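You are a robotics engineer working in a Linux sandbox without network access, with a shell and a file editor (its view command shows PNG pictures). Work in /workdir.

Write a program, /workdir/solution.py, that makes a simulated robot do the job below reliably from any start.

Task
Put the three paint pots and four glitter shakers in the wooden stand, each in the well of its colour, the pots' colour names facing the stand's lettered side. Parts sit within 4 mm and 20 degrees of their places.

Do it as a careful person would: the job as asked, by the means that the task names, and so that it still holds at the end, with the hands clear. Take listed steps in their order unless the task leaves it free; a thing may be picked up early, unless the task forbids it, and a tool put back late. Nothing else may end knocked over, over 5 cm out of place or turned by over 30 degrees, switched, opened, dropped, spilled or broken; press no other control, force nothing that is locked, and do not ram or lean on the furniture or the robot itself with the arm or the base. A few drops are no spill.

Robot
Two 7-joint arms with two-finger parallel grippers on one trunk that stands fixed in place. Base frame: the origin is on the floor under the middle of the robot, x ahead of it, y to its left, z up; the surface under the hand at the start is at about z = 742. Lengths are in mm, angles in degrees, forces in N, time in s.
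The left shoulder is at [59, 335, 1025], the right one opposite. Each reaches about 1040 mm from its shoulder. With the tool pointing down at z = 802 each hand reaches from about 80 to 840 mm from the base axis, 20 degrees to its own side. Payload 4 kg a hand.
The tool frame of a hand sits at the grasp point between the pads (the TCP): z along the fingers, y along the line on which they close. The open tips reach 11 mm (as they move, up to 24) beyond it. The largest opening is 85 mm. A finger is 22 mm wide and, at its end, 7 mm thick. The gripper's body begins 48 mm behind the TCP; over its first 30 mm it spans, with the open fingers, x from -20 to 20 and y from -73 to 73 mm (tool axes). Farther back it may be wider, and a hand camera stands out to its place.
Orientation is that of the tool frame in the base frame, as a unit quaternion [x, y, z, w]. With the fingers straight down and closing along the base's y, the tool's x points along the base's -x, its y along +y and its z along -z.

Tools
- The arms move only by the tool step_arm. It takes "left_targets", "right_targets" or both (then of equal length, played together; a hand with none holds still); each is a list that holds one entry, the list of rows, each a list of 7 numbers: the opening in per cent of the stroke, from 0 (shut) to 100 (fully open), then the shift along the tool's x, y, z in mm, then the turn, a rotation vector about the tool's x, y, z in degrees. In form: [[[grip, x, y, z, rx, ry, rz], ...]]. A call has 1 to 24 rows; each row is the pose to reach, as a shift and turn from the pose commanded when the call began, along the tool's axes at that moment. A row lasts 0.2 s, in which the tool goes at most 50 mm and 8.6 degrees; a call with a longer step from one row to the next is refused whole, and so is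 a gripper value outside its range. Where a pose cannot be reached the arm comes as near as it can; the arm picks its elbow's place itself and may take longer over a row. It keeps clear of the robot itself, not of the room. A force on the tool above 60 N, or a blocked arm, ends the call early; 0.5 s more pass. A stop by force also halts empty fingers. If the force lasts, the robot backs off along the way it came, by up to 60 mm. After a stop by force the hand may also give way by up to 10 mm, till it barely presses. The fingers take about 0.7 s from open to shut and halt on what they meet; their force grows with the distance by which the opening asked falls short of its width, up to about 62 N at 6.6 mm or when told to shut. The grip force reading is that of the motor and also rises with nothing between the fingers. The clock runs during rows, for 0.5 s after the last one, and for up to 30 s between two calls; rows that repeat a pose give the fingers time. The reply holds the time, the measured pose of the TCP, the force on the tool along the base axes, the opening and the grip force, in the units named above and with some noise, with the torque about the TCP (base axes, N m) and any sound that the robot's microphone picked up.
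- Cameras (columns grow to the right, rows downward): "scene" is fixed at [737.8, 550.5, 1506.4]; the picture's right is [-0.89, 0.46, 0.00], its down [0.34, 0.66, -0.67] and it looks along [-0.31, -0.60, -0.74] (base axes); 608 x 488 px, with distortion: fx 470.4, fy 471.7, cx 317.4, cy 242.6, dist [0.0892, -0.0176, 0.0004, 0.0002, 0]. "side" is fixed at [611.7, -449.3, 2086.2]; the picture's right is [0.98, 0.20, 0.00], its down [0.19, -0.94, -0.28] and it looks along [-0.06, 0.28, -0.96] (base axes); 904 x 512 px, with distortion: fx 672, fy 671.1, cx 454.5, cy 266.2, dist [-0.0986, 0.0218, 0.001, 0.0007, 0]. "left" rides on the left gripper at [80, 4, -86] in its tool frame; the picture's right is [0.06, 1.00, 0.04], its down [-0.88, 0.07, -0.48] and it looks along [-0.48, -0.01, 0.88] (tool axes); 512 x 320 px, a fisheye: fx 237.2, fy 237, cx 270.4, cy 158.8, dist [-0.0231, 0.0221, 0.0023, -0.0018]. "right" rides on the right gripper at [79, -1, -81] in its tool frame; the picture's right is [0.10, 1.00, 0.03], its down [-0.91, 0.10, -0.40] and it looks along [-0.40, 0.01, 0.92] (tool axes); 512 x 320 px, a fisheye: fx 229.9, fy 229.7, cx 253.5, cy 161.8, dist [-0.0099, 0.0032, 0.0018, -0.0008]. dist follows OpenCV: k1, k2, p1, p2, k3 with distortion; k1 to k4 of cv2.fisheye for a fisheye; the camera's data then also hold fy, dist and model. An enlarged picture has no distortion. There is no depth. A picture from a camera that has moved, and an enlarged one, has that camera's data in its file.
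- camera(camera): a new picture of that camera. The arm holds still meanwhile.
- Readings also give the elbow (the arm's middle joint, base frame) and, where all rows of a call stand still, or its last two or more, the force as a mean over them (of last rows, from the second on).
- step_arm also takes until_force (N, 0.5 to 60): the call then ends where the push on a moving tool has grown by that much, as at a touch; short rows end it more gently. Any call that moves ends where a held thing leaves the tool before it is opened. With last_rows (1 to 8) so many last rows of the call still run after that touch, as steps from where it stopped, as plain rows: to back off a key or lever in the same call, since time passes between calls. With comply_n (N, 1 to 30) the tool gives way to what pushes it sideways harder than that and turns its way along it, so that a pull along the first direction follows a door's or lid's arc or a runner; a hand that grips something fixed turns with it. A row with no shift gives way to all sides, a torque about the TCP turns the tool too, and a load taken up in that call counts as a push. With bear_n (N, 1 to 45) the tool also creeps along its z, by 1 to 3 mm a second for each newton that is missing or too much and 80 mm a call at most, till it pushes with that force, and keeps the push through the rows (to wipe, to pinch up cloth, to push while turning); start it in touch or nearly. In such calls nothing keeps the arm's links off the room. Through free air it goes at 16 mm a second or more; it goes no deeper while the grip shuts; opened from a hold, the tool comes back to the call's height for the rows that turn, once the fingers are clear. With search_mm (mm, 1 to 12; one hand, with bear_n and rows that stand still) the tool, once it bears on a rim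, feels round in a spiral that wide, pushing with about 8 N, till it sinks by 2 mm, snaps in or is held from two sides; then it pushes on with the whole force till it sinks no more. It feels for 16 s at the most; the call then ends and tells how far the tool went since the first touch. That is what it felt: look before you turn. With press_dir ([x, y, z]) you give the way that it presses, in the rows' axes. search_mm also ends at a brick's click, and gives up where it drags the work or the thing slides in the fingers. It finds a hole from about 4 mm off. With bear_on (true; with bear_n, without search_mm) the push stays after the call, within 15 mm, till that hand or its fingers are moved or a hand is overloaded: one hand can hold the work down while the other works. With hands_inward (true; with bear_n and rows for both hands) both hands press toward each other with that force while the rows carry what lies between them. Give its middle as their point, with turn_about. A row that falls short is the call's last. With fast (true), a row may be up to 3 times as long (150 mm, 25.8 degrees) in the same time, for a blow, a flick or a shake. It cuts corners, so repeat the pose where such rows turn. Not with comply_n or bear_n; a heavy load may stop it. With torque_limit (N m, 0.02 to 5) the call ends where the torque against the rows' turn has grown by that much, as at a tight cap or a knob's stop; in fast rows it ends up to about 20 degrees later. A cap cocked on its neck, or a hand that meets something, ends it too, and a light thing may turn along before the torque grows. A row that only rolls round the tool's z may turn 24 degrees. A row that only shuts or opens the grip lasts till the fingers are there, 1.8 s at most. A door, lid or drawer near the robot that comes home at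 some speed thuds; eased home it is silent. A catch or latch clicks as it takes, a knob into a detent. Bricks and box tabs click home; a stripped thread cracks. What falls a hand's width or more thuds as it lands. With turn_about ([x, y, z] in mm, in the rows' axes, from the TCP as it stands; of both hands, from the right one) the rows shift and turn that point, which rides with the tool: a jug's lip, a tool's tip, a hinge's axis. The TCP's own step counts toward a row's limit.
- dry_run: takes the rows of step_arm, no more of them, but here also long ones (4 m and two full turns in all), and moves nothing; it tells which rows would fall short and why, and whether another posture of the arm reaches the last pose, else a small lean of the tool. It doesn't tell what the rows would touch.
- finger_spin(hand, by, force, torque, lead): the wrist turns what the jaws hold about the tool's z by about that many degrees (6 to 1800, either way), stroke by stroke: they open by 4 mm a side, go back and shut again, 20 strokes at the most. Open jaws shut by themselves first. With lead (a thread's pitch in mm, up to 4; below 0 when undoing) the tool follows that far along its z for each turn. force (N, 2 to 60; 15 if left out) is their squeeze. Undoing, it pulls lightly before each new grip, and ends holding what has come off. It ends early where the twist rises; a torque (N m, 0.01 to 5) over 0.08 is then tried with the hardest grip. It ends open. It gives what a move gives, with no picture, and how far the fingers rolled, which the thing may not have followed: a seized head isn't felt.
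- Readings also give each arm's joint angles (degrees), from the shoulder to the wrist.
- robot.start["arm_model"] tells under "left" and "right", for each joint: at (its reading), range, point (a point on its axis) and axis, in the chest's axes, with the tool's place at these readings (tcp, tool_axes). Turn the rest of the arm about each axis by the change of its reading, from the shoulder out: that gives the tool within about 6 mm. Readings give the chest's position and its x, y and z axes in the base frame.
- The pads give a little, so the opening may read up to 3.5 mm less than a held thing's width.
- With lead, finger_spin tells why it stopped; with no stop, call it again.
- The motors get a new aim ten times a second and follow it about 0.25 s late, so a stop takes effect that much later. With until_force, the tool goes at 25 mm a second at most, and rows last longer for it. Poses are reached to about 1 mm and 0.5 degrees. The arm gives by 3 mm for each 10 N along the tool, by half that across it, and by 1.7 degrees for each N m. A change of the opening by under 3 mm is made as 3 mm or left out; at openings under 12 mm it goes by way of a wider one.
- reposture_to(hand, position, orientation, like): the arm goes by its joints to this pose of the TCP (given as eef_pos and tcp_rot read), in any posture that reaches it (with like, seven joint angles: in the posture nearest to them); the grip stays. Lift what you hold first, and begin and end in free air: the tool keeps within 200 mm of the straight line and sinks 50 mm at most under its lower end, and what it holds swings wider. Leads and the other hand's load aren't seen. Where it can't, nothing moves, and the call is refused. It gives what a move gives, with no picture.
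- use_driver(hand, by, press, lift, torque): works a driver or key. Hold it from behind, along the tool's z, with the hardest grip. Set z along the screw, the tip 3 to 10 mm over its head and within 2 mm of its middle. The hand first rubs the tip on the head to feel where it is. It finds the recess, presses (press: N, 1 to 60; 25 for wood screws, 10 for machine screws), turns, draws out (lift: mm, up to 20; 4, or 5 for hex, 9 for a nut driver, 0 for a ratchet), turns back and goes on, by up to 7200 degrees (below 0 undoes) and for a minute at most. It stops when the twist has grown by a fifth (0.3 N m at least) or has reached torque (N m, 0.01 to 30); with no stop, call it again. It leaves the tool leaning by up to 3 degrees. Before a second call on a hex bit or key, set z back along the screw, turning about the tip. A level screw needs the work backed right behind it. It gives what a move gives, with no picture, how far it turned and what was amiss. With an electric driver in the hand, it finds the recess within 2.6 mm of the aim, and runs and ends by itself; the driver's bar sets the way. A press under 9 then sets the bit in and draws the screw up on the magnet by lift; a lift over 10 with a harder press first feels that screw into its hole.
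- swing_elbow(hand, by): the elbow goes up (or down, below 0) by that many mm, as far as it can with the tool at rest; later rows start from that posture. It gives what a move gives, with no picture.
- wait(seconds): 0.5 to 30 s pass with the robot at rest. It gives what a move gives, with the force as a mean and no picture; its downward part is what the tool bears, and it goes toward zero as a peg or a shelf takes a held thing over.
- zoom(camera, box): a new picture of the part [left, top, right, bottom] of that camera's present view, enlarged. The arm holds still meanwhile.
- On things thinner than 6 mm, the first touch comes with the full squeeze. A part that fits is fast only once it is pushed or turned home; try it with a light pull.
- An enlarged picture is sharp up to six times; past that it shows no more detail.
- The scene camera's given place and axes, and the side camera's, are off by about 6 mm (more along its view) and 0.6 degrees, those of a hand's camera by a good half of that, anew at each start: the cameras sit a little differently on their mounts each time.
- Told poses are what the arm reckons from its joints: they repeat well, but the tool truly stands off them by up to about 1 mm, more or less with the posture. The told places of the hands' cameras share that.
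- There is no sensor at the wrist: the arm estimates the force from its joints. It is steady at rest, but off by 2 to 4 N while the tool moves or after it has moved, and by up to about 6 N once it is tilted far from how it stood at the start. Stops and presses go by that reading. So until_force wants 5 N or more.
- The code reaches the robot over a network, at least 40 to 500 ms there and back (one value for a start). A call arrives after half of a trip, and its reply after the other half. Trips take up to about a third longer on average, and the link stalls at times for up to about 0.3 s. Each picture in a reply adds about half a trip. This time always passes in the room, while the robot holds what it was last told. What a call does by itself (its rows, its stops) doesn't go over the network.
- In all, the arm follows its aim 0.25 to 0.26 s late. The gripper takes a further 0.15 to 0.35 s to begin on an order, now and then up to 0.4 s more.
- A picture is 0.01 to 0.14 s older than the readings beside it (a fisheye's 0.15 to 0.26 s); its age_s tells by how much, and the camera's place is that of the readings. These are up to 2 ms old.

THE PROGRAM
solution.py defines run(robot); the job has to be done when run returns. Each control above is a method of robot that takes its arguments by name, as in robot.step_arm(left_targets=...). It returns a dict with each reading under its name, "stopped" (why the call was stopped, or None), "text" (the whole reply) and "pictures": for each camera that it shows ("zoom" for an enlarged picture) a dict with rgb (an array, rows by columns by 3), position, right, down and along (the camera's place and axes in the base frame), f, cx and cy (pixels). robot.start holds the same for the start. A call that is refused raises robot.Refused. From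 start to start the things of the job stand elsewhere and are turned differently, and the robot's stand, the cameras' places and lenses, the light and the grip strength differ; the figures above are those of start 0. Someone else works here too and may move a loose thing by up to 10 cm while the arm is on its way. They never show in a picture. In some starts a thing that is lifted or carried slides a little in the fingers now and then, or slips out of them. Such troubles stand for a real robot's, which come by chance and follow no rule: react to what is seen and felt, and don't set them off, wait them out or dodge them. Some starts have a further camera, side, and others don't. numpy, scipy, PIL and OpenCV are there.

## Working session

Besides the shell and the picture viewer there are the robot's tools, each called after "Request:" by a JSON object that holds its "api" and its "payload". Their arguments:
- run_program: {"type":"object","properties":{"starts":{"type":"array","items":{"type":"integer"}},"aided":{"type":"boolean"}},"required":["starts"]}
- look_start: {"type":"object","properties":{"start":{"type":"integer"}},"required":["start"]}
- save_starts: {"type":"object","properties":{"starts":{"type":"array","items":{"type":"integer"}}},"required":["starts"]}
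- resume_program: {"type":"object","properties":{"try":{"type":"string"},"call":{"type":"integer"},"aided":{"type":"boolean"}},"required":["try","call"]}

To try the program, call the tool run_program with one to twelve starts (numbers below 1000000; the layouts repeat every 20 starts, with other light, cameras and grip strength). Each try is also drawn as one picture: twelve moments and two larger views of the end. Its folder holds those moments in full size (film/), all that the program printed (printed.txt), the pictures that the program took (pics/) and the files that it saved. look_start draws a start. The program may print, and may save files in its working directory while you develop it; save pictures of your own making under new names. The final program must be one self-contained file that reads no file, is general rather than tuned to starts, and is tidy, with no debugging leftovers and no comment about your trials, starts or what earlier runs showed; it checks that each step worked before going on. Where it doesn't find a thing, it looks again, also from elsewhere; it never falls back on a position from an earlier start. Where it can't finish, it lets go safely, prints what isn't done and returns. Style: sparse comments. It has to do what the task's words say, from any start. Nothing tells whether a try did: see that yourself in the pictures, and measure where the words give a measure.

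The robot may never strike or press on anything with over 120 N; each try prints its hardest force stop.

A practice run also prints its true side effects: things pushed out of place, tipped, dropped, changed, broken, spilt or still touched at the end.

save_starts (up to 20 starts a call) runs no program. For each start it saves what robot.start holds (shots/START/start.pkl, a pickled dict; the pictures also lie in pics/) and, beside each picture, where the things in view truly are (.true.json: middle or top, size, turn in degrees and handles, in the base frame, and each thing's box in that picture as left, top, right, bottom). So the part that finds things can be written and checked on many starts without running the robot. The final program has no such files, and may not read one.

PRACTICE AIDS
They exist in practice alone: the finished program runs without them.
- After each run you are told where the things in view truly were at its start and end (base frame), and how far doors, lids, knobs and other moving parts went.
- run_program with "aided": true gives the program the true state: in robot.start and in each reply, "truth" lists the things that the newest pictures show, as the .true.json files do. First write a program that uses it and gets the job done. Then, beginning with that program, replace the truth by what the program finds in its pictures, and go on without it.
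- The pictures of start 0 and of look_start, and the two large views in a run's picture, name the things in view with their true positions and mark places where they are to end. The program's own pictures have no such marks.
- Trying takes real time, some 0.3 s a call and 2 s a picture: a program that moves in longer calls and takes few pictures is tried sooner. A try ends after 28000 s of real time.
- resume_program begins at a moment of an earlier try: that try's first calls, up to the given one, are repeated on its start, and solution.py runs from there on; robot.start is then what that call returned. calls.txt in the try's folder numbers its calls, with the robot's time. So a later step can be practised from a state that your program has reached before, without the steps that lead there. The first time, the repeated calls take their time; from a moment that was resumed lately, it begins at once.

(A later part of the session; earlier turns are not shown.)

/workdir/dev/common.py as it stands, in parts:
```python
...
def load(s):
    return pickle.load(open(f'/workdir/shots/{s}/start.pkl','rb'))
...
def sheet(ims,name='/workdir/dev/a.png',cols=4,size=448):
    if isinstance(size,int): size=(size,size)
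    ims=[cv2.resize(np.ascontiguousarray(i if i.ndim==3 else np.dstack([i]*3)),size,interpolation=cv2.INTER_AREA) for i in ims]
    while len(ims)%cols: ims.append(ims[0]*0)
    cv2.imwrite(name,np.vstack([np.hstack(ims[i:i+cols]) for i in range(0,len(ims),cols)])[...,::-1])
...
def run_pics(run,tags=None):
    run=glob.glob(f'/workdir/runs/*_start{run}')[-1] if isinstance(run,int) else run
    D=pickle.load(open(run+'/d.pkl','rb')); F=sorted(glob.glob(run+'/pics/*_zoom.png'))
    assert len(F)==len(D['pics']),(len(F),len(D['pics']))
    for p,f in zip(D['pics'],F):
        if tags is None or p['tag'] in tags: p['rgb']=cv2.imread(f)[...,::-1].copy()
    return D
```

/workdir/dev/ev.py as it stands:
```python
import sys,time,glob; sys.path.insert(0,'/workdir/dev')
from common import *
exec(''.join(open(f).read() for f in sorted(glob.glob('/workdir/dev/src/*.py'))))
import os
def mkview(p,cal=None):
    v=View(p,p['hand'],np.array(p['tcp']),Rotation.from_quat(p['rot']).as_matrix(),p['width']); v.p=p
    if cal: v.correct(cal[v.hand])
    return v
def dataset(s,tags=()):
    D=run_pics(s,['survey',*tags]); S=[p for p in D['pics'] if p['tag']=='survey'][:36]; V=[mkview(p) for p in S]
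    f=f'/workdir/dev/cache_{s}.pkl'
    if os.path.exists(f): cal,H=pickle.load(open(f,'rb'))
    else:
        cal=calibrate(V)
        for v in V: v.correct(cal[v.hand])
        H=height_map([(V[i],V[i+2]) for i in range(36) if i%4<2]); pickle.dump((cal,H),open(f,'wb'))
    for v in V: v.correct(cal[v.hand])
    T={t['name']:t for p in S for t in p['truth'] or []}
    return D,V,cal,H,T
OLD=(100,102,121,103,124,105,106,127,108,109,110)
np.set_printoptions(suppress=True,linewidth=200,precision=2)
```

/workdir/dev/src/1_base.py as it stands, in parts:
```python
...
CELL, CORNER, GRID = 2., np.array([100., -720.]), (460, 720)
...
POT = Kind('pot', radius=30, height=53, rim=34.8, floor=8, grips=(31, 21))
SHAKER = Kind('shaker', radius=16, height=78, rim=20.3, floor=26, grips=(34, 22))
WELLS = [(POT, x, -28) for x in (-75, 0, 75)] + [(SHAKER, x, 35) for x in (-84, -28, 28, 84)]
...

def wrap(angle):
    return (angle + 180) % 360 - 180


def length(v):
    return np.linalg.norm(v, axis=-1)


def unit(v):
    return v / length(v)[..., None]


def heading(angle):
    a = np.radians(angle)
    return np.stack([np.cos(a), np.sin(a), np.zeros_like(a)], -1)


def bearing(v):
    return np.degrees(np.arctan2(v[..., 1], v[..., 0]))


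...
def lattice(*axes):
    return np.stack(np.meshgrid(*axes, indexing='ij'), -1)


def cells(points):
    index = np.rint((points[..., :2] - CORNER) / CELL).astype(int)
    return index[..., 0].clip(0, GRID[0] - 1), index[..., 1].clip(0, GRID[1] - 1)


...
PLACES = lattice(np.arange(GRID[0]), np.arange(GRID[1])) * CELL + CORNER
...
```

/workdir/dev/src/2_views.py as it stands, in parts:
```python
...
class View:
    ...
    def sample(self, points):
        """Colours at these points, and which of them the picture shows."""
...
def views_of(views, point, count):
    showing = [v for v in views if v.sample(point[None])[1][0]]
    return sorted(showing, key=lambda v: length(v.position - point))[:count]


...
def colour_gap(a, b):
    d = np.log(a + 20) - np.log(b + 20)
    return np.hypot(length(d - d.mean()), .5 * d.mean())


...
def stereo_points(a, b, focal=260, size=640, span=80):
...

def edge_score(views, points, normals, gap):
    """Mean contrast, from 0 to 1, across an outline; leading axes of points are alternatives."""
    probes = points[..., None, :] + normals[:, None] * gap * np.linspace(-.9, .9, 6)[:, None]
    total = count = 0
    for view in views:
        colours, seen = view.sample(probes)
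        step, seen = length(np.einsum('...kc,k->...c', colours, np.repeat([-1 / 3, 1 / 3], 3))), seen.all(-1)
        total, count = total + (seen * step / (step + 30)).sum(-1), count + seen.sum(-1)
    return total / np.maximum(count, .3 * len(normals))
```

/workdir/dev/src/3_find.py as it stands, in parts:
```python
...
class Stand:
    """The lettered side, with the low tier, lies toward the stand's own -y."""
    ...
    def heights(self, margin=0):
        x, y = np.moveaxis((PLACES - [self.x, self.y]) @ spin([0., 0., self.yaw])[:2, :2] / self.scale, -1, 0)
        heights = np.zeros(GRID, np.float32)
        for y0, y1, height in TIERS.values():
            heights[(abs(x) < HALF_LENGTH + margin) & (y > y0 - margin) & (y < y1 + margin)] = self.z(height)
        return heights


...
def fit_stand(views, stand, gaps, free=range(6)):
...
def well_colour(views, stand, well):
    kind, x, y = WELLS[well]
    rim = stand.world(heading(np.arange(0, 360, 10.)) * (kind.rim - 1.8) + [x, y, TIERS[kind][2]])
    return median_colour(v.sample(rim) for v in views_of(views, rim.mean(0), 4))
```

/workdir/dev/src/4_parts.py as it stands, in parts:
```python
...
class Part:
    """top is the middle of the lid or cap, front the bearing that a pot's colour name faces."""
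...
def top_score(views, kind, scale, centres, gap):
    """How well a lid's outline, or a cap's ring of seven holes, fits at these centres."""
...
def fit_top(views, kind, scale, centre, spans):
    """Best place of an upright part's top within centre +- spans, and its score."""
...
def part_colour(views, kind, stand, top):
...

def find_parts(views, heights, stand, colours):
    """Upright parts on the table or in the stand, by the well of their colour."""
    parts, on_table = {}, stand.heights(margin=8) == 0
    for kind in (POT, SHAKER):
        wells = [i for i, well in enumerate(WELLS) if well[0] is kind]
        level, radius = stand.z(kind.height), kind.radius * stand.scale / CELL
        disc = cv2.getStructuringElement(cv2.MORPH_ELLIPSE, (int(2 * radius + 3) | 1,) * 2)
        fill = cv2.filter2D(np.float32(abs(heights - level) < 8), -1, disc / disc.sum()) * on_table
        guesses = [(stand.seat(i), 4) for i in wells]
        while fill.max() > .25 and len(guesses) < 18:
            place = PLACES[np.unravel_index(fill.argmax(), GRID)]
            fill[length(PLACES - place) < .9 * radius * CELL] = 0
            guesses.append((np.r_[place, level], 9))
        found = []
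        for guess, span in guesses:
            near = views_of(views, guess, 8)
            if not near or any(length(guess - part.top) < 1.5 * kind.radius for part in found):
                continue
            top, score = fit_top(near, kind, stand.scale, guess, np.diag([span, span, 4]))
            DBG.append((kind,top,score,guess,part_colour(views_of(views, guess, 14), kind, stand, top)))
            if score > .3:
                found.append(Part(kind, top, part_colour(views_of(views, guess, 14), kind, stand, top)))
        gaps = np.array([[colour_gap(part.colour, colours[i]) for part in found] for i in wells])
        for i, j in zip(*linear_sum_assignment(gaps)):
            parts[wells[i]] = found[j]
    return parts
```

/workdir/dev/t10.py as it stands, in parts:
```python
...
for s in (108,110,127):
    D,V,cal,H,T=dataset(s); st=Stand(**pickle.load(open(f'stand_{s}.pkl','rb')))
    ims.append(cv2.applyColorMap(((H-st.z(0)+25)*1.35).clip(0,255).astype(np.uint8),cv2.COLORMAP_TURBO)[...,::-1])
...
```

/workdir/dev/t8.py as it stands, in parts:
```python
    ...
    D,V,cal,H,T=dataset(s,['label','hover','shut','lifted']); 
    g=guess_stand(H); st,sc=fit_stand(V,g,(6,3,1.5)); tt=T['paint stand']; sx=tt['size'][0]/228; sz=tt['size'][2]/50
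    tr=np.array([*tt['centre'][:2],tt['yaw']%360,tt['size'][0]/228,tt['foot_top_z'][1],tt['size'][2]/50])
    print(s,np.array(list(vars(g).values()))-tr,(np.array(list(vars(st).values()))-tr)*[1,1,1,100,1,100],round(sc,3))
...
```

View /workdir/dev/a.png

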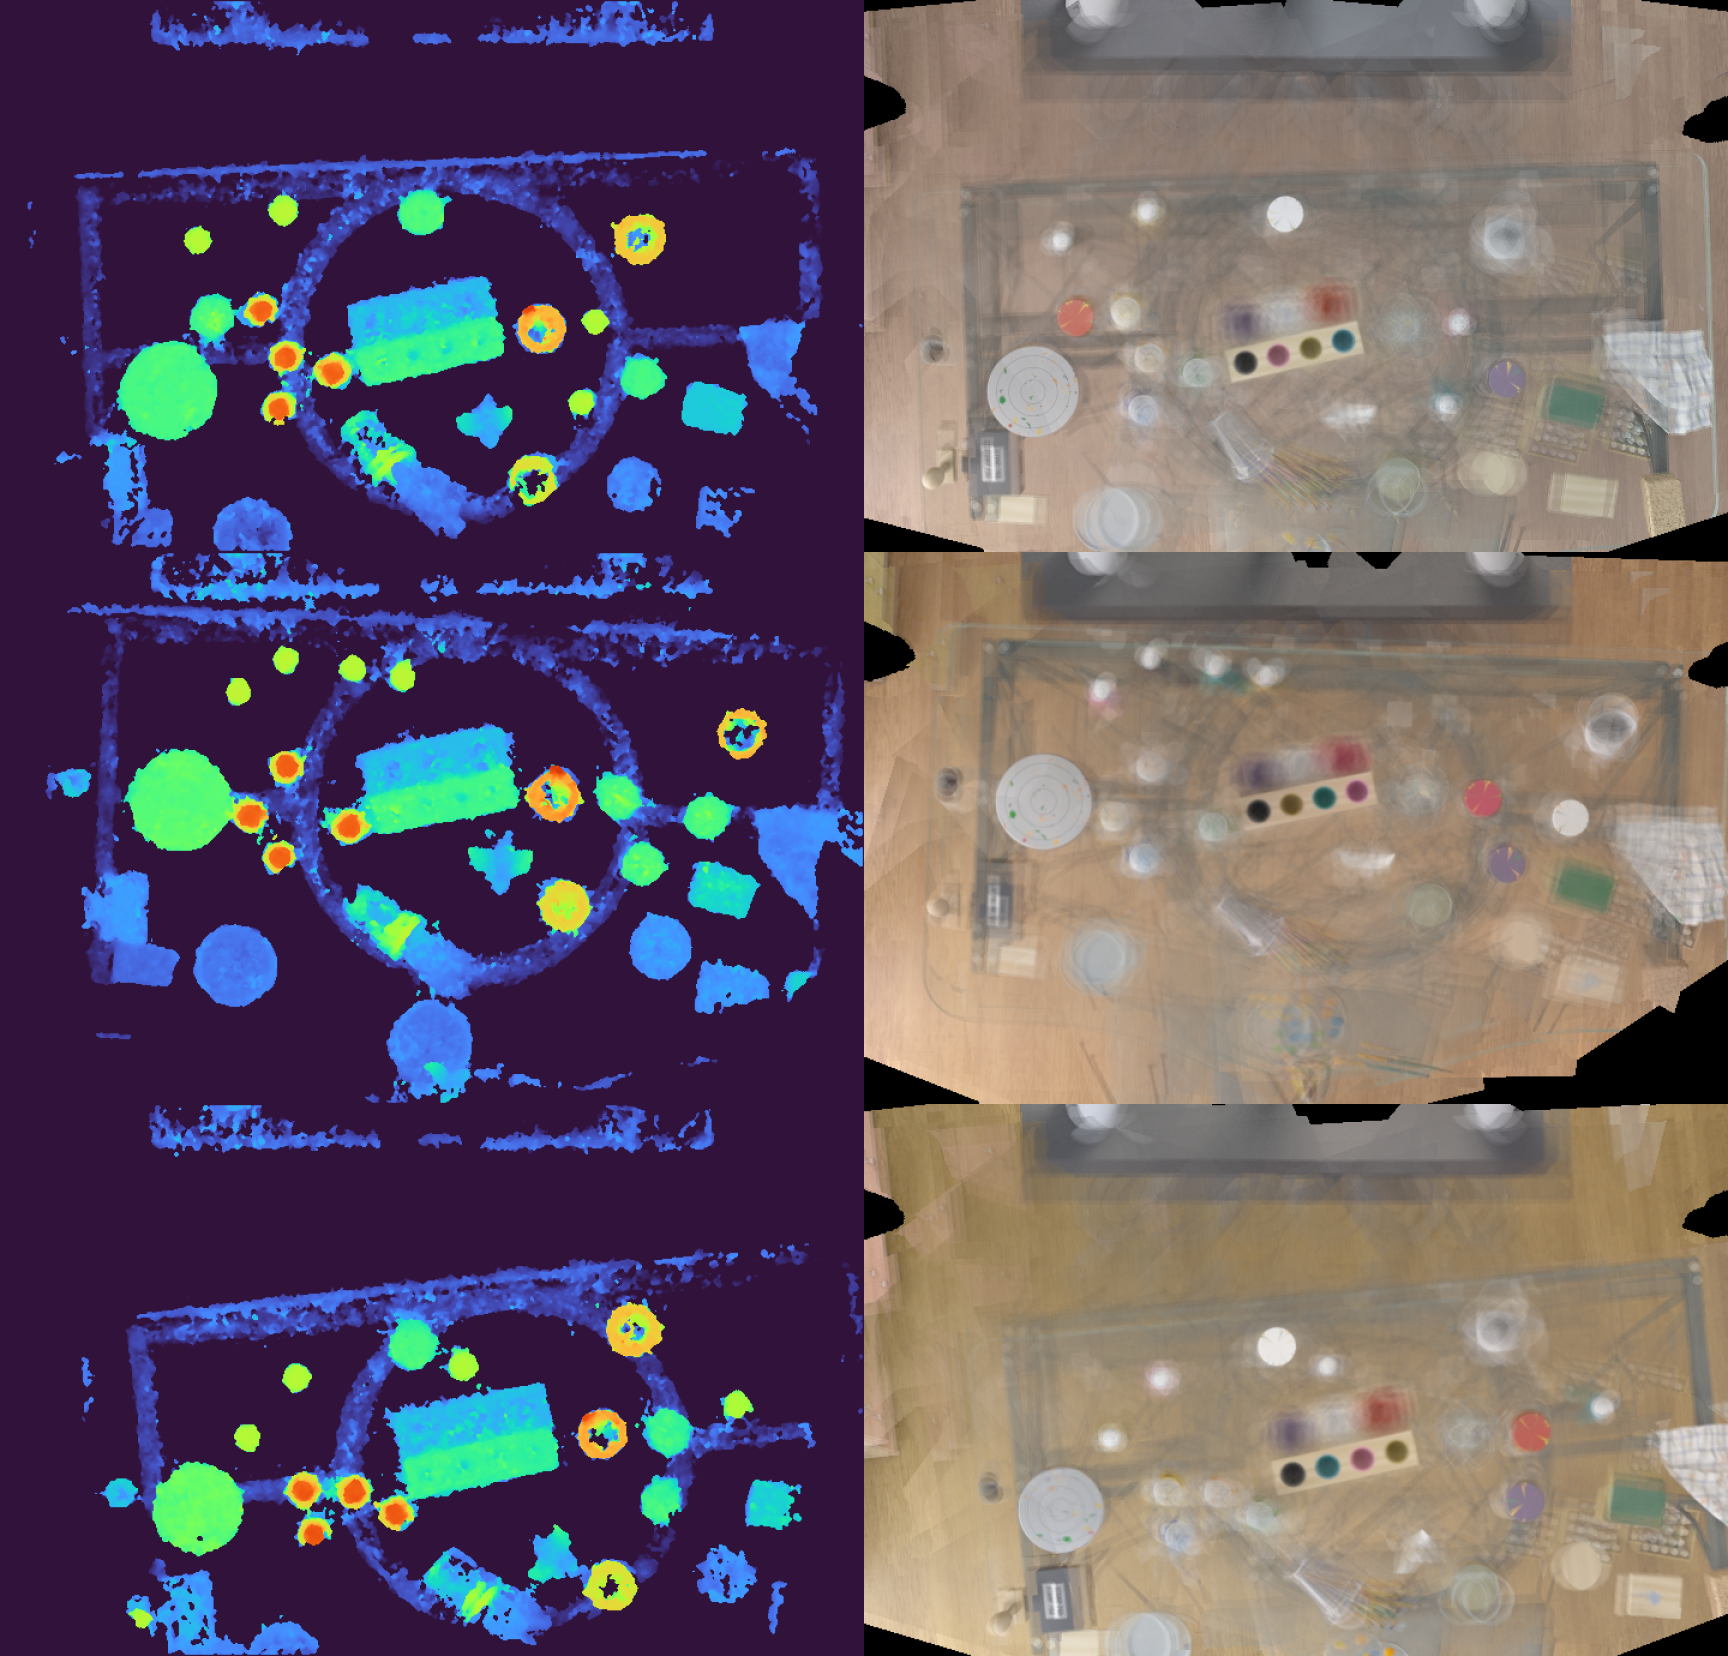

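```bash
cd /workdir/dev; python3 - <<'E'
f='src/2_views.py'; s=open(f).read()
s=s[:s.index("def edge_score")]+'''def edge_steps(view, points, normals, gap):
    """Colour steps across an outline, with hue weighing more than brightness."""
    colours, seen = view.sample(points[..., None, :] + normals[:, None] * gap * np.linspace(-.9, .9, 6)[:, None])
    steps = np.einsum('...kc,k->...c', colours, np.repeat([-1 / 3, 1 / 3], 3))
    return steps @ (2.5 * np.eye(3) - .6) * seen.all(-1)[..., None], seen.all(-1)


def edge_score(views, points, normals, gap):
    """Mean contrast, from 0 to 1, across an outline; leading axes of points are alternatives."""
    total = count = 0
    for view in views:
        steps, seen = edge_steps(view, points, normals, gap)
        total, count = total + (1 - 30 / (length(steps) + 30)).sum(-1), count + seen.sum(-1)
    return total / np.maximum(count, .3 * len(normals))


'''
open(f,'w').write(s)
f='src/4_parts.py'; s=open(f).read()
s=s[:s.index("def find_parts")]+'''def lid_shows(views, scale, top):
    ring = heading(np.arange(0, 360, 6.))
    steps = np.mean([edge_steps(v, top + ring * POT.radius * scale, ring, 3)[0] for v in views], 0)
    DBG.append(np.percentile(steps @ unit(steps.mean(0)), 25))
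    return DBG[-1] > 12


def top_guesses(heights, stand, kind):
    distance = length(lattice(*[np.arange(-24, 25) * CELL] * 2)) - kind.radius * stand.scale
    disc, around = distance < 2, (distance > 8) & (distance < 16)
    guesses = []
    for well in wells_for(kind):
        seat = stand.seat(well)
        if np.median(abs(heights - seat[2])[length(PLACES - seat[:2]) < kind.radius]) < 10:
            guesses.append((seat, 4))
    level = stand.z(kind.height)
    fill = cv2.filter2D(np.float32(abs(heights - level) < 8), -1, disc / disc.sum() - around / around.sum())
    fill[stand.heights(margin=8) > 0] = 0
    while fill.max() > .2 and len(guesses) < 16:
        place = PLACES[np.unravel_index(fill.argmax(), GRID)]
        fill[length(PLACES - place) < 1.2 * kind.radius] = 0
        guesses.append((np.r_[place, level], 9))
    return guesses


def find_parts(views, heights, stand, colours):
    """Upright parts on the table or in the stand, by the well of their colour."""
    parts = {}
    for kind in (POT, SHAKER):
        found, wells = [], wells_for(kind)
        for guess, span in top_guesses(heights, stand, kind):
            near = views_of(views, guess, 8)
            if not near or any(length(guess - part.top) < 1.5 * kind.radius for part in found):
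                continue
            top, score = fit_top(near, kind, stand.scale, guess, np.diag([span, span, 4]))
            if lid_shows(near, stand.scale, top) if kind is POT else score > .35:
                found.append(Part(kind, top, part_colour(views_of(views, top, 14), kind, stand, top)))
            if kind is POT: DBG[-1]=(kind,top,score,DBG[-1])
        gaps = np.array([[colour_gap(part.colour, colours[well]) for part in found] for well in wells])
        parts.update({wells[i]: found[j] for i, j in zip(*linear_sum_assignment(gaps))})
    return parts


'''
open(f,'w').write(s)
f='src/1_base.py'; s=open(f).read()
s=s.replace('''def wrap(angle)''','''def wells_for(kind):
    return [i for i, well in enumerate(WELLS) if well[0] is kind]


def wrap(angle)''')
open(f,'w').write(s)
E
cat > t9.py <<'E'
from ev import *
import ev
for s in OLD:
    D,V,cal,H,T=dataset(s); st=Stand(**pickle.load(open(f'stand_{s}.pkl','rb'))); ev.DBG=[]
    st,sc=fit_stand(V,replace(st,x=st.x-5,y=st.y+3,yaw=st.yaw+4,scale=1,stretch=1),(6,3,1.5)); tt=T['paint stand']
    tr=np.array([*tt['centre'][:2],tt['yaw']%360,tt['size'][0]/228,tt['foot_top_z'][1],tt['size'][2]/50])
    C=[well_colour(V,st,i) for i in range(7)]; t=time.time()
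    P=find_parts(V,H,st,C); print(s,len(P),(np.array(list(vars(st).values()))-tr)*[1,1,1,100,1,100],round(sc,3))
    N={n:t for n,t in T.items() if n.startswith('pot of') or n.endswith('shaker')}; F=[];G=[]
    pickle.dump({min(N,key=lambda n:length(p.top[:2]-N[n]['centre'][:2])):(i,p.top,p.colour) for i,p in P.items()},open(f'parts_{s}.pkl','wb'))
    for k,top,sc,q in ev.DBG:
        n=min(N,key=lambda n:length(top[:2]-N[n]['centre'][:2])); e=top-np.r_[N[n]['centre'][:2],N[n]['foot_top_z'][1]+3*(k is POT)]
        if length(e)<8: G.append(f'{n[7]}{e.round(1)} {sc:.2f}/{q:.0f}')
        else: F.append(f'{sc:.2f}/{q:.0f}')
    print('    ',*G,'false',*F)
E
python3 t9.py
```

```text
100 7 [ 0.61 -1.15 -0.22  0.03 -0.9  -0.37] 0.534
     w[ 0.1 -0.9 -1.9] 0.55/72 p[ 0.6  0.3 -3. ] 0.44/29 r[-0.  -1.  -2.1] 0.54/59 false 0.19/-1 0.21/-2 0.33/-4
102 7 [-1.64  0.16  0.05 -0.14  0.94 -1.29] 0.524
     r[-1.1 -0.5 -0.1] 0.59/71 w[-0.2 -0.7  2.1] 0.53/46 p[-1.  -0.9  0.7] 0.46/43 false 0.22/-0 0.18/-0 0.21/-1 0.22/-0 0.23/-2 0.26/-0 0.22/-0 0.19/-0 0.29/-4
121 7 [-0.99 -0.02  0.13 -0.17  0.45 -2.35] 0.545
     w[-1.2 -0.1  0.7] 0.65/83 p[0.1 0.4 2.8] 0.45/28 r[-0.3 -0.6  0.6] 0.59/52 false 0.28/-3 0.23/-0 0.26/-2 0.24/-1 0.27/-0 0.33/2 0.24/-5 0.21/-1
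103 6 [-0.64 -0.1   0.45 -0.49  1.98  0.01] 0.491
     r[-0.3  0.3 -0.2] 0.51/50 p[-0.5 -1.3  0.6] 0.43/17 w[ 0.6 -0.3  1.6] 0.53/44 false 0.21/-0
124 7 [-0.34  0.27  0.05 -0.04  0.21 -1.8 ] 0.551
     r[-1.  -0.1  0.2] 0.54/36 p[-0.4 -0.2 -0. ] 0.47/30 w[ 0.4 -0.3  0.7] 0.60/70 false 0.19/3
105 7 [-0.13  0.25  0.16  0.03  0.04 -1.57] 0.545
     p[-0.1  0.4  1. ] 0.41/21 w[-0.4  0.5  0.6] 0.62/71 r[-0.6  0.1  0.2] 0.52/33 false 0.23/0 0.19/-1 0.22/-0 0.18/0 0.22/-0 0.23/-2 0.18/-1
106 7 [-0.38  0.   -0.24 -0.18  0.15 -1.35] 0.574
     w[ 0.7  0.1 -0.2] 0.66/75 p[-0.3 -1.   0.3] 0.44/34 r[-0.4 -1.6 -1.4] 0.51/48 false 0.23/-1 0.29/-4 0.30/-7 0.29/-2 0.34/1 0.23/-1 0.26/-1 0.22/-2
127 7 [ 1.   -0.12  0.41  0.07 -0.42 -1.55] 0.517
     r[ 0.9  0.4 -2.3] 0.52/51 w[ 0.5 -0.8 -0.5] 0.57/70 p[ 0.7 -0.7 -0. ] 0.43/27 false 0.22/0 0.25/-2 0.21/-0 0.23/-3 0.24/-4 0.26/-5
108 7 [-0.09  1.71 -0.26 -0.45  2.07 -2.79] 0.557
     p[-0.3  0.2  1.5] 0.49/27 w[-0.4  0.4  3. ] 0.63/81 r[0.5 1.4 0. ] 0.54/62 false 0.22/-2 0.24/-1 0.22/-0 0.22/-0 0.24/-3 0.29/-10 0.21/-1 0.21/-2 0.18/-0 0.23/-3
109 7 [ 0.65 -0.9   0.37 -0.06  0.34 -0.06] 0.541
     w[ 0.4 -0.2  0.4] 0.57/62 r[ 0.2 -0.2 -0.5] 0.49/38 p[ 0.6 -1.5 -0. ] 0.41/26 false 0.21/-1 0.20/-0 0.23/-4 0.21/-1 0.24/-2 0.19/-1 0.27/1 0.19/-1 0.18/-1
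110 7 [ 0.11  0.7  -0.44 -0.21  0.1  -0.97] 0.506
     w[-0.1  0.5  1. ] 0.54/58 p[ 0.5  0.3 -0. ] 0.46/31 r[0.  0.4 0.2] 0.53/56 false 0.20/-0 0.19/-0 0.21/-1 0.24/-1 0.24/-1 0.25/-1 0.20/-1 0.22/-0 0.25/-0
```

```bash
cd /workdir/dev; cat > t11.py <<'E'
from ev import *
import ev
ev.DBG=[]
D,V,cal,H,T=dataset(103); st=Stand(**pickle.load(open(f'stand_103.pkl','rb'))); ims=[]
for g,span in top_guesses(H,st,SHAKER):
    near=views_of(V,g,8); top,sc=fit_top(near,SHAKER,st.scale,g,np.diag([span,span,4])); print(g,top,round(sc,2),np.array([top_score([v],SHAKER,st.scale,top,1.2) for v in near]),[v.hand[0] for v in near])
    if len(ims)<32: ims+=[(v.sample(top+lattice(np.arange(-25,25,.25),np.arange(-25,25,.25),[0])[:,:,0])[0]**2/256).astype(np.uint8) for v in near]
print([(t['centre']) for n,t in T.items() if 'shaker' in n])
sheet(ims,cols=8,size=140)
E
python3 t11.py
```

```text
[572.   216.   823.88] [571.51 216.26 821.86] 0.82 [0.85 0.89 0.81 0.82 0.95 0.94 0.46 0.89] ['l', 'l', 'l', 'l', 'l', 'l', 'l', 'l']
[ 496.   -308.    823.88] [ 494.18 -306.82  822.9 ] 0.8 [0.79 0.8  0.8  0.8  0.79 0.78 0.89 0.76] ['r', 'r', 'r', 'r', 'r', 'r', 'r', 'r']
[ 548.   -490.    823.88] [ 547.64 -488.62  823.73] 0.73 [0.79 0.79 0.73 0.69 0.72 0.66] ['r', 'r', 'r', 'r', 'r', 'r']
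[ 550.   -510.    823.88] [ 542.91 -506.97  821.78] 0.04 [0.06 0.04 0.05 0.02 0.03 0.02] ['r', 'r', 'r', 'r', 'r', 'r']
[ 488.   -326.    823.88] [ 486.53 -322.77  827.04] 0.05 [0.01 0.   0.03 0.09 0.09 0.07 0.1  0.  ] ['r', 'r', 'r', 'r', 'r', 'r', 'r', 'r']
[ 546.   -470.    823.88] [ 538.52 -476.74  823.86] 0.06 [0.07 0.01 0.08 0.06 0.07 0.08] ['r', 'r', 'r', 'r', 'r', 'r']
[554.   224.   823.88] [562.35 220.36 821.55] 0.14 [0.13 0.12 0.13 0.17 0.16 0.12 0.11 0.16] ['l', 'l', 'l', 'l', 'l', 'l', 'l', 'l']
[ 526.   -400.    823.88] [ 519.51 -391.67  824.54] 0.1 [0.03 0.06 0.13 0.11 0.11 0.12 0.11 0.12] ['r', 'r', 'r', 'r', 'r', 'r', 'r', 'r']
[ 504.   -290.    823.88] [ 494.44 -291.33  820.2 ] 0.06 [0.08 0.06 0.08 0.07 0.06 0.06 0.03 0.04] ['r', 'r', 'r', 'r', 'r', 'r', 'r', 'r']
[[494.0, -307.0, 783.0], [548.0, -489.0, 783.0], [571.0, 218.0, 783.0], [718.0, 235.0, 783.0]]
```

View /workdir/dev/a.png

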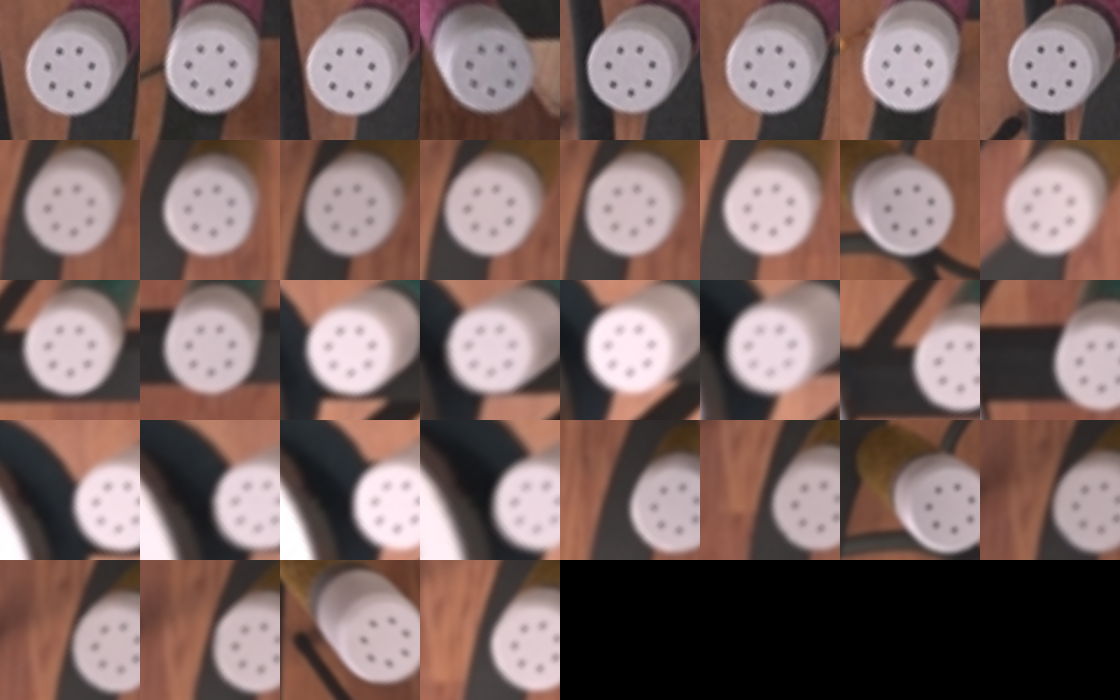

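```bash
cd /workdir/dev; cat > t11.py <<'E'
from ev import *
D,V,cal,H,T=dataset(103); st=Stand(**pickle.load(open(f'stand_103.pkl','rb'))); top=np.array([718,235,822.])
near=views_of(V,top,12); print([V.index(v) for v in near],cal)
G=top+lattice(np.arange(-100,100,1),np.arange(-100,100,1),[0])[:,:,0]
ims=[(v.sample(G)[0]**2/256*(.5+.5*v.sample(G)[1][...,None])).astype(np.uint8) for v in near]
cm=lambda H:cv2.applyColorMap(((H-st.z(0)+25)*1.35).clip(0,255).astype(np.uint8),cv2.COLORMAP_TURBO)[...,::-1]
ims.append(cm(H[cells(G)]))
for i in sorted({V.index(v)&~2 for v in near})[:5]:
    P=stereo_points(V[i],V[i+2]); h=np.zeros(GRID); np.maximum.at(h,cells(P),P[:,2]); ims.append(cm(h[cells(G)]))
sheet(ims,cols=6,size=200)
E
python3 t11.py
```

```text
[2, 4, 0, 21] {'left': array([ 0.  , -0.8 , -7.61, -0.08, -0.08,  0.08]), 'right': array([ 0.54,  0.21, -5.47, -0.32, -0.2 ,  0.36])}
```

View /workdir/dev/a.png

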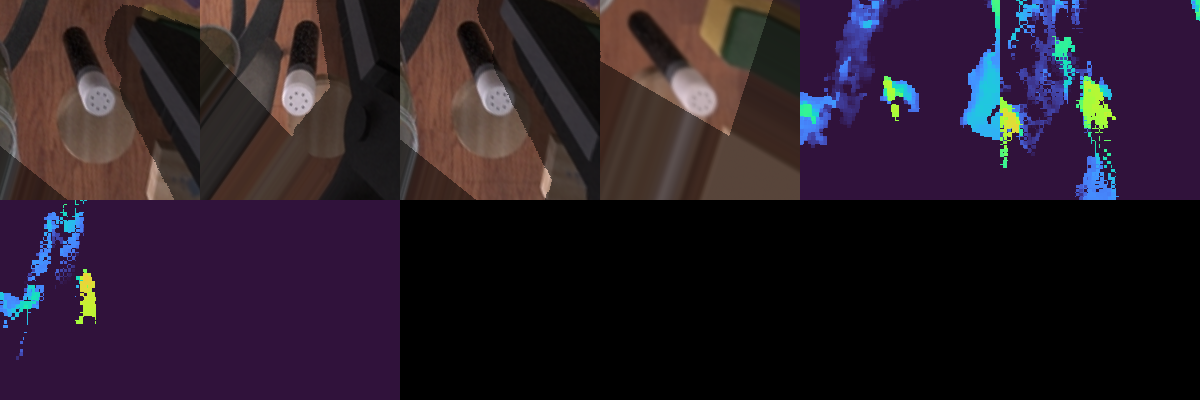

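```bash
cd /workdir/dev; sed -i 's/return DBG\[-1\] > 12/return DBG[-1] > 8/' src/4_parts.py; cat > t12.py <<'E'
from ev import *
import collections
D=run_pics(103,[]); print([int(length(p['q'][:3]-p['tcp'])) for p in D['pics'][:36]])
E=collections.defaultdict(list)
for s in (100,102,121,124,106,127,108,109):
    tags=['hover','shut','lifted','pre','seated','after']
    D,V,cal,H,T=dataset(s,tags); st=Stand(**pickle.load(open(f'stand_{s}.pkl','rb'))); dz=st.top-T['paint stand']['foot_top_z'][1]
    for p in D['pics']:
        if p['tag'] not in tags: continue
        t=[t for t in p['truth'] if t['name']==p['name']]
        if not t: continue
        t=t[0]; k=POT if 'pot' in p['name'] else SHAKER; v=mkview(p,cal); top=np.r_[t['centre'][:2],t['foot_top_z'][0]+k.height*T['paint stand']['size'][2]/50]
        R=Rotation.from_quat(p['rot']).as_matrix(); ex=unit(R[:,0]*[1,1,0]); ey=R[:,1]
        if p['tag'] in('hover','after'): f,sc=fit_top([v],k,st.scale,top+[2,-2,dz],[8*ex,8*ey])
        else: f,sc=fit_top([v],k,st.scale,top-[0,0,4],[7*ex,2*ey,15*UP])
        e=np.array([ex,ey,UP])@(f-top); E[k.name,p['tag']].append(np.r_[e,sc])
        if length(e[:2])>2.6 or abs(e[2])>4.5: print(s,p['name'],p['tag'],e,round(sc,2),t['tilt'])
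for k,e in E.items(): e=np.array(e); print(k,len(e),np.median(e,0),e.std(0),e[:,3].min().round(2))
E
python3 t12.py
```

```text
[0, 0, 0, 0, 0, 0, 0, 0, 117, 112, 127, 135, 68, 257, 136, 233, 309, 182, 313, 240, 408, 310, 475, 375, 496, 562, 483, 569, 244, 390, 315, 453, 310, 449, 388, 523]
100 pot of red paint shut [7.48 0.04 4.42] 0.76 0
100 pot of red paint lifted [6.49 0.42 4.41] 0.78 0
100 pot of red paint pre [ 5.87 -0.44  4.76] 0.78 0
100 pot of red paint seated [ 6.95 -0.35  4.97] 0.79 0
100 pot of purple paint seated [3.8  0.34 3.64] 0.66 0
100 teal glitter shaker shut [-3.04 -0.47 -3.81] 0.9 0
100 teal glitter shaker lifted [-7.08 -0.3  -8.39] 0.87 0
100 teal glitter shaker pre [-4.68 -0.69 -5.34] 0.83 0
100 teal glitter shaker seated [-5.03 -0.15 -5.41] 0.85 0
100 gold glitter shaker shut [ -6.96  -0.12 -13.72] 0.85 0
100 gold glitter shaker pre [-3.48  0.04 -7.14] 0.95 0
100 gold glitter shaker seated [ -5.22  -0.11 -10.36] 0.93 0
100 pink glitter shaker lifted [-5.05  0.26 -5.46] 0.93 0
100 pink glitter shaker pre [-5.01 -0.07 -5.57] 0.96 0
100 black glitter shaker shut [-6.57 -0.51 -6.97] 0.81 0
100 black glitter shaker lifted [-7.02 -0.24 -6.86] 0.75 0
100 black glitter shaker pre [-6.37 -0.71 -6.64] 0.85 0
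100 black glitter shaker seated [-6.57 -0.96 -6.52] 0.86 0
102 pot of white paint shut [-2.65  1.87 -1.14] 0.48 0
102 pot of white paint lifted [7.57 0.1  5.3 ] 0.45 0
102 pot of white paint seated [-4.98 -0.17 -2.05] 0.41 0
102 pot of red paint lifted [-3.41  0.35 -0.88] 0.68 0
102 pot of red paint pre [ 5.76 -1.08  3.45] 0.59 0
102 pot of red paint seated [7.34 1.74 4.63] 0.61 0
102 pot of purple paint shut [5.12 0.07 2.93] 0.57 0
102 pot of purple paint lifted [ 5.26 -0.28  6.99] 0.67 0
102 pot of purple paint pre [4.92 0.31 6.53] 0.61 0
102 pot of purple paint seated [5.93 0.15 8.45] 0.61 0
102 teal glitter shaker pre [-5.06  0.33 -5.78] 0.88 0
102 gold glitter shaker shut [-5.35  0.43 -3.9 ] 0.96 0
102 gold glitter shaker lifted [-6.81  0.54 -5.84] 0.96 0
102 gold glitter shaker pre [-3.71  0.21 -1.93] 0.91 0
102 gold glitter shaker seated [-5.42  0.56 -3.85] 0.9 0
102 pink glitter shaker shut [-6.97  0.15 -5.52] 0.92 0
102 black glitter shaker shut [-7.   -0.07 -5.21] 0.96 0
102 black glitter shaker lifted [-6.92  0.09 -5.56] 0.97 0
102 black glitter shaker pre [-7.25  0.28 -5.36] 0.96 0
121 pot of white paint shut [-1.73  2.54 -2.83] 0.5 0
121 pot of white paint lifted [-2.09  1.9  -2.37] 0.53 0
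121 pot of white paint seated [-3.31 -0.69 -2.05] 0.46 0
121 pot of red paint hover [-2.58  0.42  0.59] 0.67 0
121 pot of red paint shut [5.23 0.01 6.11] 0.63 0
121 pot of red paint lifted [ 7.05 -0.22  6.68] 0.67 0
121 pot of red paint pre [7.7  0.43 8.05] 0.7 0
121 pot of red paint seated [ 7.7 -0.3  9.3] 0.74 2
121 pot of red paint after [-8.38  0.96  0.59] 0.55 14
121 teal glitter shaker shut [-6.96 -0.01 -2.19] 0.94 0
121 teal glitter shaker seated [-6.81 -0.26 -2.02] 0.83 0
121 gold glitter shaker shut [-6.62  0.25 -3.77] 0.84 1
121 gold glitter shaker lifted [-3.36 -0.29 -2.14] 0.83 1
121 gold glitter shaker pre [-3.53  0.18 -2.26] 0.93 1
121 gold glitter shaker seated [ 3.68 -0.37  2.93] 0.92 1
121 pink glitter shaker shut [-4.99 -0.16 -5.07] 0.94 0
121 pink glitter shaker lifted [-5.21 -0.54 -7.01] 0.92 0
121 pink glitter shaker seated [ -6.69  -0.67 -11.69] 0.94 0
121 black glitter shaker shut [-7.07  0.17 -7.1 ] 0.89 0
121 black glitter shaker lifted [-3.25  0.37 -4.09] 0.89 0
124 pot of white paint shut [-1.03 -2.41 -0.78] 0.47 0
124 pot of purple paint shut [ 5.44  1.01 -5.66] 0.52 0
124 pot of purple paint lifted [ 4.09  0.12 -7.24] 0.49 0
124 pot of purple paint pre [ 4.08  0.64 -9.01] 0.44 0
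124 pot of purple paint seated [ 7.55  2.02 -3.98] 0.42 0
124 teal glitter shaker shut [3.31 0.34 4.3 ] 0.92 0
124 teal glitter shaker lifted [-6.88  0.09 -5.62] 0.92 0
124 teal glitter shaker pre [-3.42 -0.   -2.22] 0.86 0
124 teal glitter shaker seated [-5.31  0.15 -3.72] 0.86 0
124 gold glitter shaker lifted [-6.67  0.06 -5.26] 0.87 0
124 gold glitter shaker seated [-3.35 -0.22 -2.23] 0.91 0
124 black glitter shaker shut [3.46 0.34 4.48] 0.91 0
124 black glitter shaker lifted [-4.91 -0.24 -3.7 ] 0.94 0
124 black glitter shaker seated [-6.83 -0.02 -5.45] 0.92 0
106 pot of red paint shut [7.92 0.66 5.59] 0.71 0
106 pot of red paint lifted [7.25 0.86 4.99] 0.74 0
106 pot of red paint pre [6.67 0.82 6.48] 0.71 0
106 pot of red paint seated [8.26 0.47 7.99] 0.7 1
106 pot of red paint after [-7.35 -2.01  0.08] 0.54 15
106 teal glitter shaker shut [-6.72 -1.5  -7.11] 0.94 0
106 teal glitter shaker seated [5.32 0.   6.04] 0.93 0
106 gold glitter shaker shut [3.69 0.08 4.17] 0.84 1
106 gold glitter shaker lifted [5.39 0.07 5.95] 0.86 0
106 gold glitter shaker seated [3.82 0.19 4.15] 0.83 0
106 pink glitter shaker shut [-3.45  0.15 -3.87] 0.95 0
106 black glitter shaker shut [-5.21 -0.2  -5.27] 0.87 0
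106 black glitter shaker lifted [-6.78 -0.43 -6.73] 0.91 0
106 black glitter shaker pre [-6.75 -1.44 -7.01] 0.87 0
106 black glitter shaker seated [-3.34 -0.2  -3.6 ] 0.87 0
127 pot of white paint shut [-4.7  -2.13 -5.93] 0.43 0
127 pot of white paint lifted [-4.5  -1.34 -5.38] 0.46 0
127 pot of white paint pre [ 6.98  2.11 -0.35] 0.35 0
127 pot of white paint seated [ 6.95 -0.8   0.99] 0.46 0
127 pot of red paint shut [ 7.9  -0.98  0.04] 0.58 0
127 pot of red paint lifted [ 7.36 -1.95  2.26] 0.63 0
127 pot of red paint pre [ 8.01 -1.77  0.46] 0.65 0
127 pot of red paint seated [ 7.46 -2.64  1.5 ] 0.6 0
127 pot of purple paint shut [ 5.49 -0.73  0.7 ] 0.64 0
127 pot of purple paint lifted [ 5.26 -0.16  3.43] 0.68 0
127 pot of purple paint pre [ 5.43 -0.66  0.25] 0.6 0
127 pot of purple paint seated [ 7.08 -1.76  1.79] 0.54 0
127 gold glitter shaker shut [-3.24 -0.09 -2.27] 0.89 0
127 gold glitter shaker seated [-4.88 -0.43 -2.19] 0.96 0
127 pink glitter shaker shut [ -5.21  -0.04 -12.02] 0.92 0
127 pink glitter shaker pre [ -4.98  -0.39 -12.01] 0.87 0
127 black glitter shaker lifted [-1.6   0.21 -5.49] 0.91 0
127 black glitter shaker pre [-3.5   0.21 -7.07] 0.94 0
127 black glitter shaker seated [-3.47  0.09 -8.62] 0.92 1
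108 pot of white paint shut [ 7.11 -2.13  1.05] 0.42 0
108 pot of white paint lifted [ 9.02 -3.18  1.58] 0.51 0
108 pot of white paint pre [-4.89 -2.15 -3.53] 0.38 0
108 pot of white paint seated [ 7.22  1.04 -1.07] 0.42 0
108 pot of red paint lifted [5.02 0.51 4.64] 0.66 1
108 pot of red paint pre [5.48 2.21 4.44] 0.58 1
108 pot of red paint seated [3.56 1.57 3.06] 0.66 1
108 gold glitter shaker shut [ 2.26 -0.47  4.82] 0.94 1
108 gold glitter shaker lifted [-6.85 -0.11 -8.86] 0.94 0
108 gold glitter shaker pre [ 7.16 -0.13 11.23] 0.92 0
108 gold glitter shaker seated [-5.28  0.47 -5.96] 0.92 0
108 pink glitter shaker shut [-3.34 -0.39 -3.58] 0.89 0
108 pink glitter shaker lifted [-5.12 -1.25 -9.18] 0.79 0
108 pink glitter shaker pre [ -5.15   0.11 -10.43] 0.9 0
108 pink glitter shaker seated [ 3.67 -0.45  8.32] 0.85 0
108 black glitter shaker shut [-6.76  0.19 -2.31] 0.85 0
108 black glitter shaker lifted [-6.57 -0.39 -1.95] 0.81 0
108 black glitter shaker seated [-6.87  0.49 -2.33] 0.93 0
109 pot of white paint lifted [-2.68  0.54  0.09] 0.43 0
109 pot of red paint shut [8.1  1.08 6.16] 0.64 0
109 pot of red paint lifted [ 7.44 -0.05  5.57] 0.61 0
109 pot of red paint pre [8.58 0.78 6.57] 0.67 0
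109 pot of red paint seated [7.64 1.18 5.44] 0.65 0
109 pot of purple paint pre [-3.86  0.21 -0.22] 0.47 0
109 teal glitter shaker shut [-7.07  0.14 -7.05] 0.92 0
109 teal glitter shaker lifted [-4.94  0.07 -4.88] 0.95 0
109 teal glitter shaker seated [6.96 0.24 7.74] 0.88 0
109 gold glitter shaker shut [ 3.39 -0.05  4.25] 0.94 0
109 pink glitter shaker shut [7.15 0.16 7.58] 0.8 0
109 pink glitter shaker lifted [-3.16 -0.18 -2.2 ] 0.92 0
109 black glitter shaker shut [-5.18  0.02 -8.7 ] 0.94 0
109 black glitter shaker lifted [-5.12 -0.08 -7.11] 0.95 0
109 black glitter shaker seated [-3.28 -0.14 -5.4 ] 0.91 0
('pot', 'hover') 20 [0.09 0.27 0.33 0.67] [0.87 0.49 0.8  0.05] 0.58
('pot', 'shut') 20 [1.69 0.06 0.72 0.59] [4.17 1.22 3.33 0.09] 0.42
('pot', 'lifted') 20 [4.56 0.03 1.48 0.62] [4.29 1.04 3.81 0.1 ] 0.43
('pot', 'pre') 20 [4.5  0.37 0.41 0.59] [4.14 1.11 4.06 0.12] 0.35
('pot', 'seated') 20 [6.44 0.21 1.25 0.6 ] [4.32 1.1  3.73 0.11] 0.41
('pot', 'after') 20 [0.03 0.2  0.33 0.64] [2.48 0.71 0.8  0.05] 0.53
('shaker', 'hover') 31 [-0.25  0.16  0.45  0.96] [0.6  0.57 0.82 0.02] 0.9
('shaker', 'shut') 31 [-3.45  0.02 -3.58  0.92] [4.17 0.41 5.01 0.05] 0.8
('shaker', 'lifted') 31 [-3.36  0.   -3.75  0.92] [3.15 0.39 3.63 0.05] 0.75
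('shaker', 'pre') 31 [-1.63  0.04 -0.56  0.92] [3.02 0.46 4.5  0.04] 0.83
('shaker', 'seated') 31 [-1.7  -0.02 -2.02  0.91] [3.81 0.42 4.71 0.04] 0.83
('shaker', 'after') 31 [-0.02 -0.24  0.44  0.98] [0.57 0.6  0.82 0.02] 0.93
```

```bash
cd /workdir/dev; cat > t13.py <<'E'
from ev import *
for s in OLD:
    D=run_pics(s,[]); prev=None
    for p in D['pics']:
        if p['tag'] not in('hover','shut','lifted','over','pre'): continue
        t=[t for t in p['truth'] if t['name']==p['name']]
        if not t: continue
        t=t[0]; R=Rotation.from_quat(p['rot']).as_matrix(); F=np.array([unit(R[:,0]*[1,1,0]),R[:,1],UP])
        r=np.r_[F@(np.array(t['centre'])-p['tcp']),wrap(t['yaw']-bearing(-R[:,0])),t['tilt']]
        if p['tag']=='hover': c=np.array(t['centre']); y=t['yaw']
        elif p['tag']=='shut':
            d=F@(t['centre']-c)
            if abs(d[0])>1.3 or abs(wrap(t['yaw']-y))>2: print(s,p['name'][:10],'shut shift',d,wrap(t['yaw']-y))
        elif p['width']>20 and (length((r-prev)[:3])>2 or abs(wrap(r[3]-prev[3]))>2): print(s,p['name'][:10],p['tag'],(r-prev).round(1),p['q'][4])
        prev=r
E
python3 t13.py
```

```text
102 pot of pur lifted [  0.8   1.3 -14.1   0.    0. ] -10.0
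102 teal glitt over [-0.5  0.7  0.2  8.   0. ] -10.0
102 pink glitt over [ -0.1   0.1   0.3 -10.    0. ] 0.0
102 black glit over [-0.6  0.3  0.7  4.   0. ] 0.0
121 pot of whi lifted [ 0.4  0.2 -0.3 -3.8  0. ] 0.0
121 pot of red over [-1.1  0.3 -0.5 -3.6  0. ] 0.0
105 pot of red shut shift [-2.28 -1.96  0.  ] 3.0
105 pink glitt lifted [ 0.7 -0.4 -1.4 -6.  -1. ] 10.0
106 gold glitt lifted [ 0.5  0.3 -0.6  3.  -1. ] 0.0
106 pink glitt over [ 0.1 -0.4 -1.7 -3.1  0. ] 0.0
106 black glit lifted [ 0.  -0.3 -6.3  1.   0. ] 0.0
108 pot of red lifted [ 0.4 -0.1  0.1 -4.   1. ] 10.0
109 pot of whi over [-0.6  0.2 -0.3 -3.9  0. ] 20.0
109 gold glitt pre [ 0.8 -0.1 -0.1 -5.2  0. ] 0.0
110 pot of whi lifted [ -0.5  -0.7 -12.1  -1.    1. ] 0.0
110 pot of red lifted [-0.   0.3 -0.2  5.   0. ] 0.0
110 black glit over [ 0.6 -0.3  0.8 -5.   0. ] 0.0
```

```bash
cd /workdir/dev; python3 - <<'E'
s=open('t12.py').read()
s=s.replace("top-[0,0,4],[7*ex,2*ey,15*UP]","top-[0,0,4],[22*UP]").replace("D=run_pics(103,[]); print","#")
s=s.replace("if length(e[:2])>2.6 or abs(e[2])>4.5","if length(e[:2])>3 or abs(e[2])>4.5")
open('t12.py','w').write(s)
E
python3 t12.py | tail -40
```

```text
100 black glitter shaker seated [ 0.   -0.02 13.04] 0.16 0
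102 pot of purple paint shut [  0.     0.04 -12.76] 0.41 0
121 pot of red paint after [-8.38  0.96  0.59] 0.55 14
121 pink glitter shaker shut [0.  0.  6.1] 0.79 0
121 pink glitter shaker lifted [0.   0.01 5.19] 0.54 0
121 pink glitter shaker pre [0.   0.   5.02] 0.95 0
124 pot of white paint shut [  0.    -0.   -20.79] 0.4 0
124 pot of white paint seated [  0.     0.02 -20.75] 0.41 0
124 pot of purple paint shut [  0.    -0.02 -13.89] 0.37 0
124 pot of purple paint lifted [  0.    -0.02 -13.53] 0.41 0
124 pot of purple paint pre [  0.     0.   -15.82] 0.36 0
124 pot of purple paint seated [  0.     0.   -19.06] 0.34 0
106 pot of red paint after [-7.35 -2.01  0.08] 0.54 15
127 pot of white paint shut [  0.     0.03 -19.13] 0.37 0
127 pot of red paint shut [  0.    -0.01 -14.64] 0.46 0
127 pot of red paint lifted [  0.     0.01 -13.93] 0.47 0
127 pot of red paint pre [  0.    -0.02 -14.21] 0.45 0
127 pot of red paint seated [  0.    -0.02 -13.67] 0.44 0
127 pot of purple paint lifted [  0.     0.02 -12.27] 0.44 0
127 gold glitter shaker pre [ 0.   -0.02  6.21] 0.25 0
108 pot of white paint shut [  0.    -0.02 -18.81] 0.39 0
108 pot of white paint pre [  0.    -0.03 -17.84] 0.39 0
108 pot of white paint seated [  0.    -0.03 -17.29] 0.39 0
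109 pot of purple paint lifted [  0.    -0.03 -15.92] 0.43 0
109 pot of purple paint seated [  0.    -0.01 -16.33] 0.4 0
('pot', 'hover') 20 [0.09 0.27 0.33 0.67] [0.87 0.49 0.8  0.05] 0.58
('pot', 'shut') 20 [ 0.  -0.  -0.7  0.5] [0.   0.01 7.92 0.1 ] 0.37
('pot', 'lifted') 20 [ 0.   -0.   -0.07  0.53] [0.   0.01 5.85 0.1 ] 0.35
('pot', 'pre') 20 [ 0.   -0.    0.22  0.47] [0.   0.01 5.98 0.1 ] 0.35
('pot', 'seated') 20 [ 0.    0.   -0.1   0.49] [0.   0.01 8.12 0.1 ] 0.34
('pot', 'after') 20 [0.03 0.2  0.33 0.64] [2.48 0.71 0.8  0.05] 0.53
('shaker', 'hover') 31 [-0.25  0.16  0.45  0.96] [0.6  0.57 0.82 0.02] 0.9
('shaker', 'shut') 31 [0.   0.   0.51 0.82] [0.   0.01 1.63 0.14] 0.41
('shaker', 'lifted') 31 [ 0.   -0.    0.5   0.83] [0.   0.   1.29 0.15] 0.34
('shaker', 'pre') 31 [ 0.   -0.    0.59  0.84] [0.   0.01 1.54 0.19] 0.25
('shaker', 'seated') 31 [ 0.   -0.    0.57  0.81] [0.   0.01 2.45 0.18] 0.16
('shaker', 'after') 31 [-0.02 -0.24  0.44  0.98] [0.57 0.6  0.82 0.02] 0.93
```

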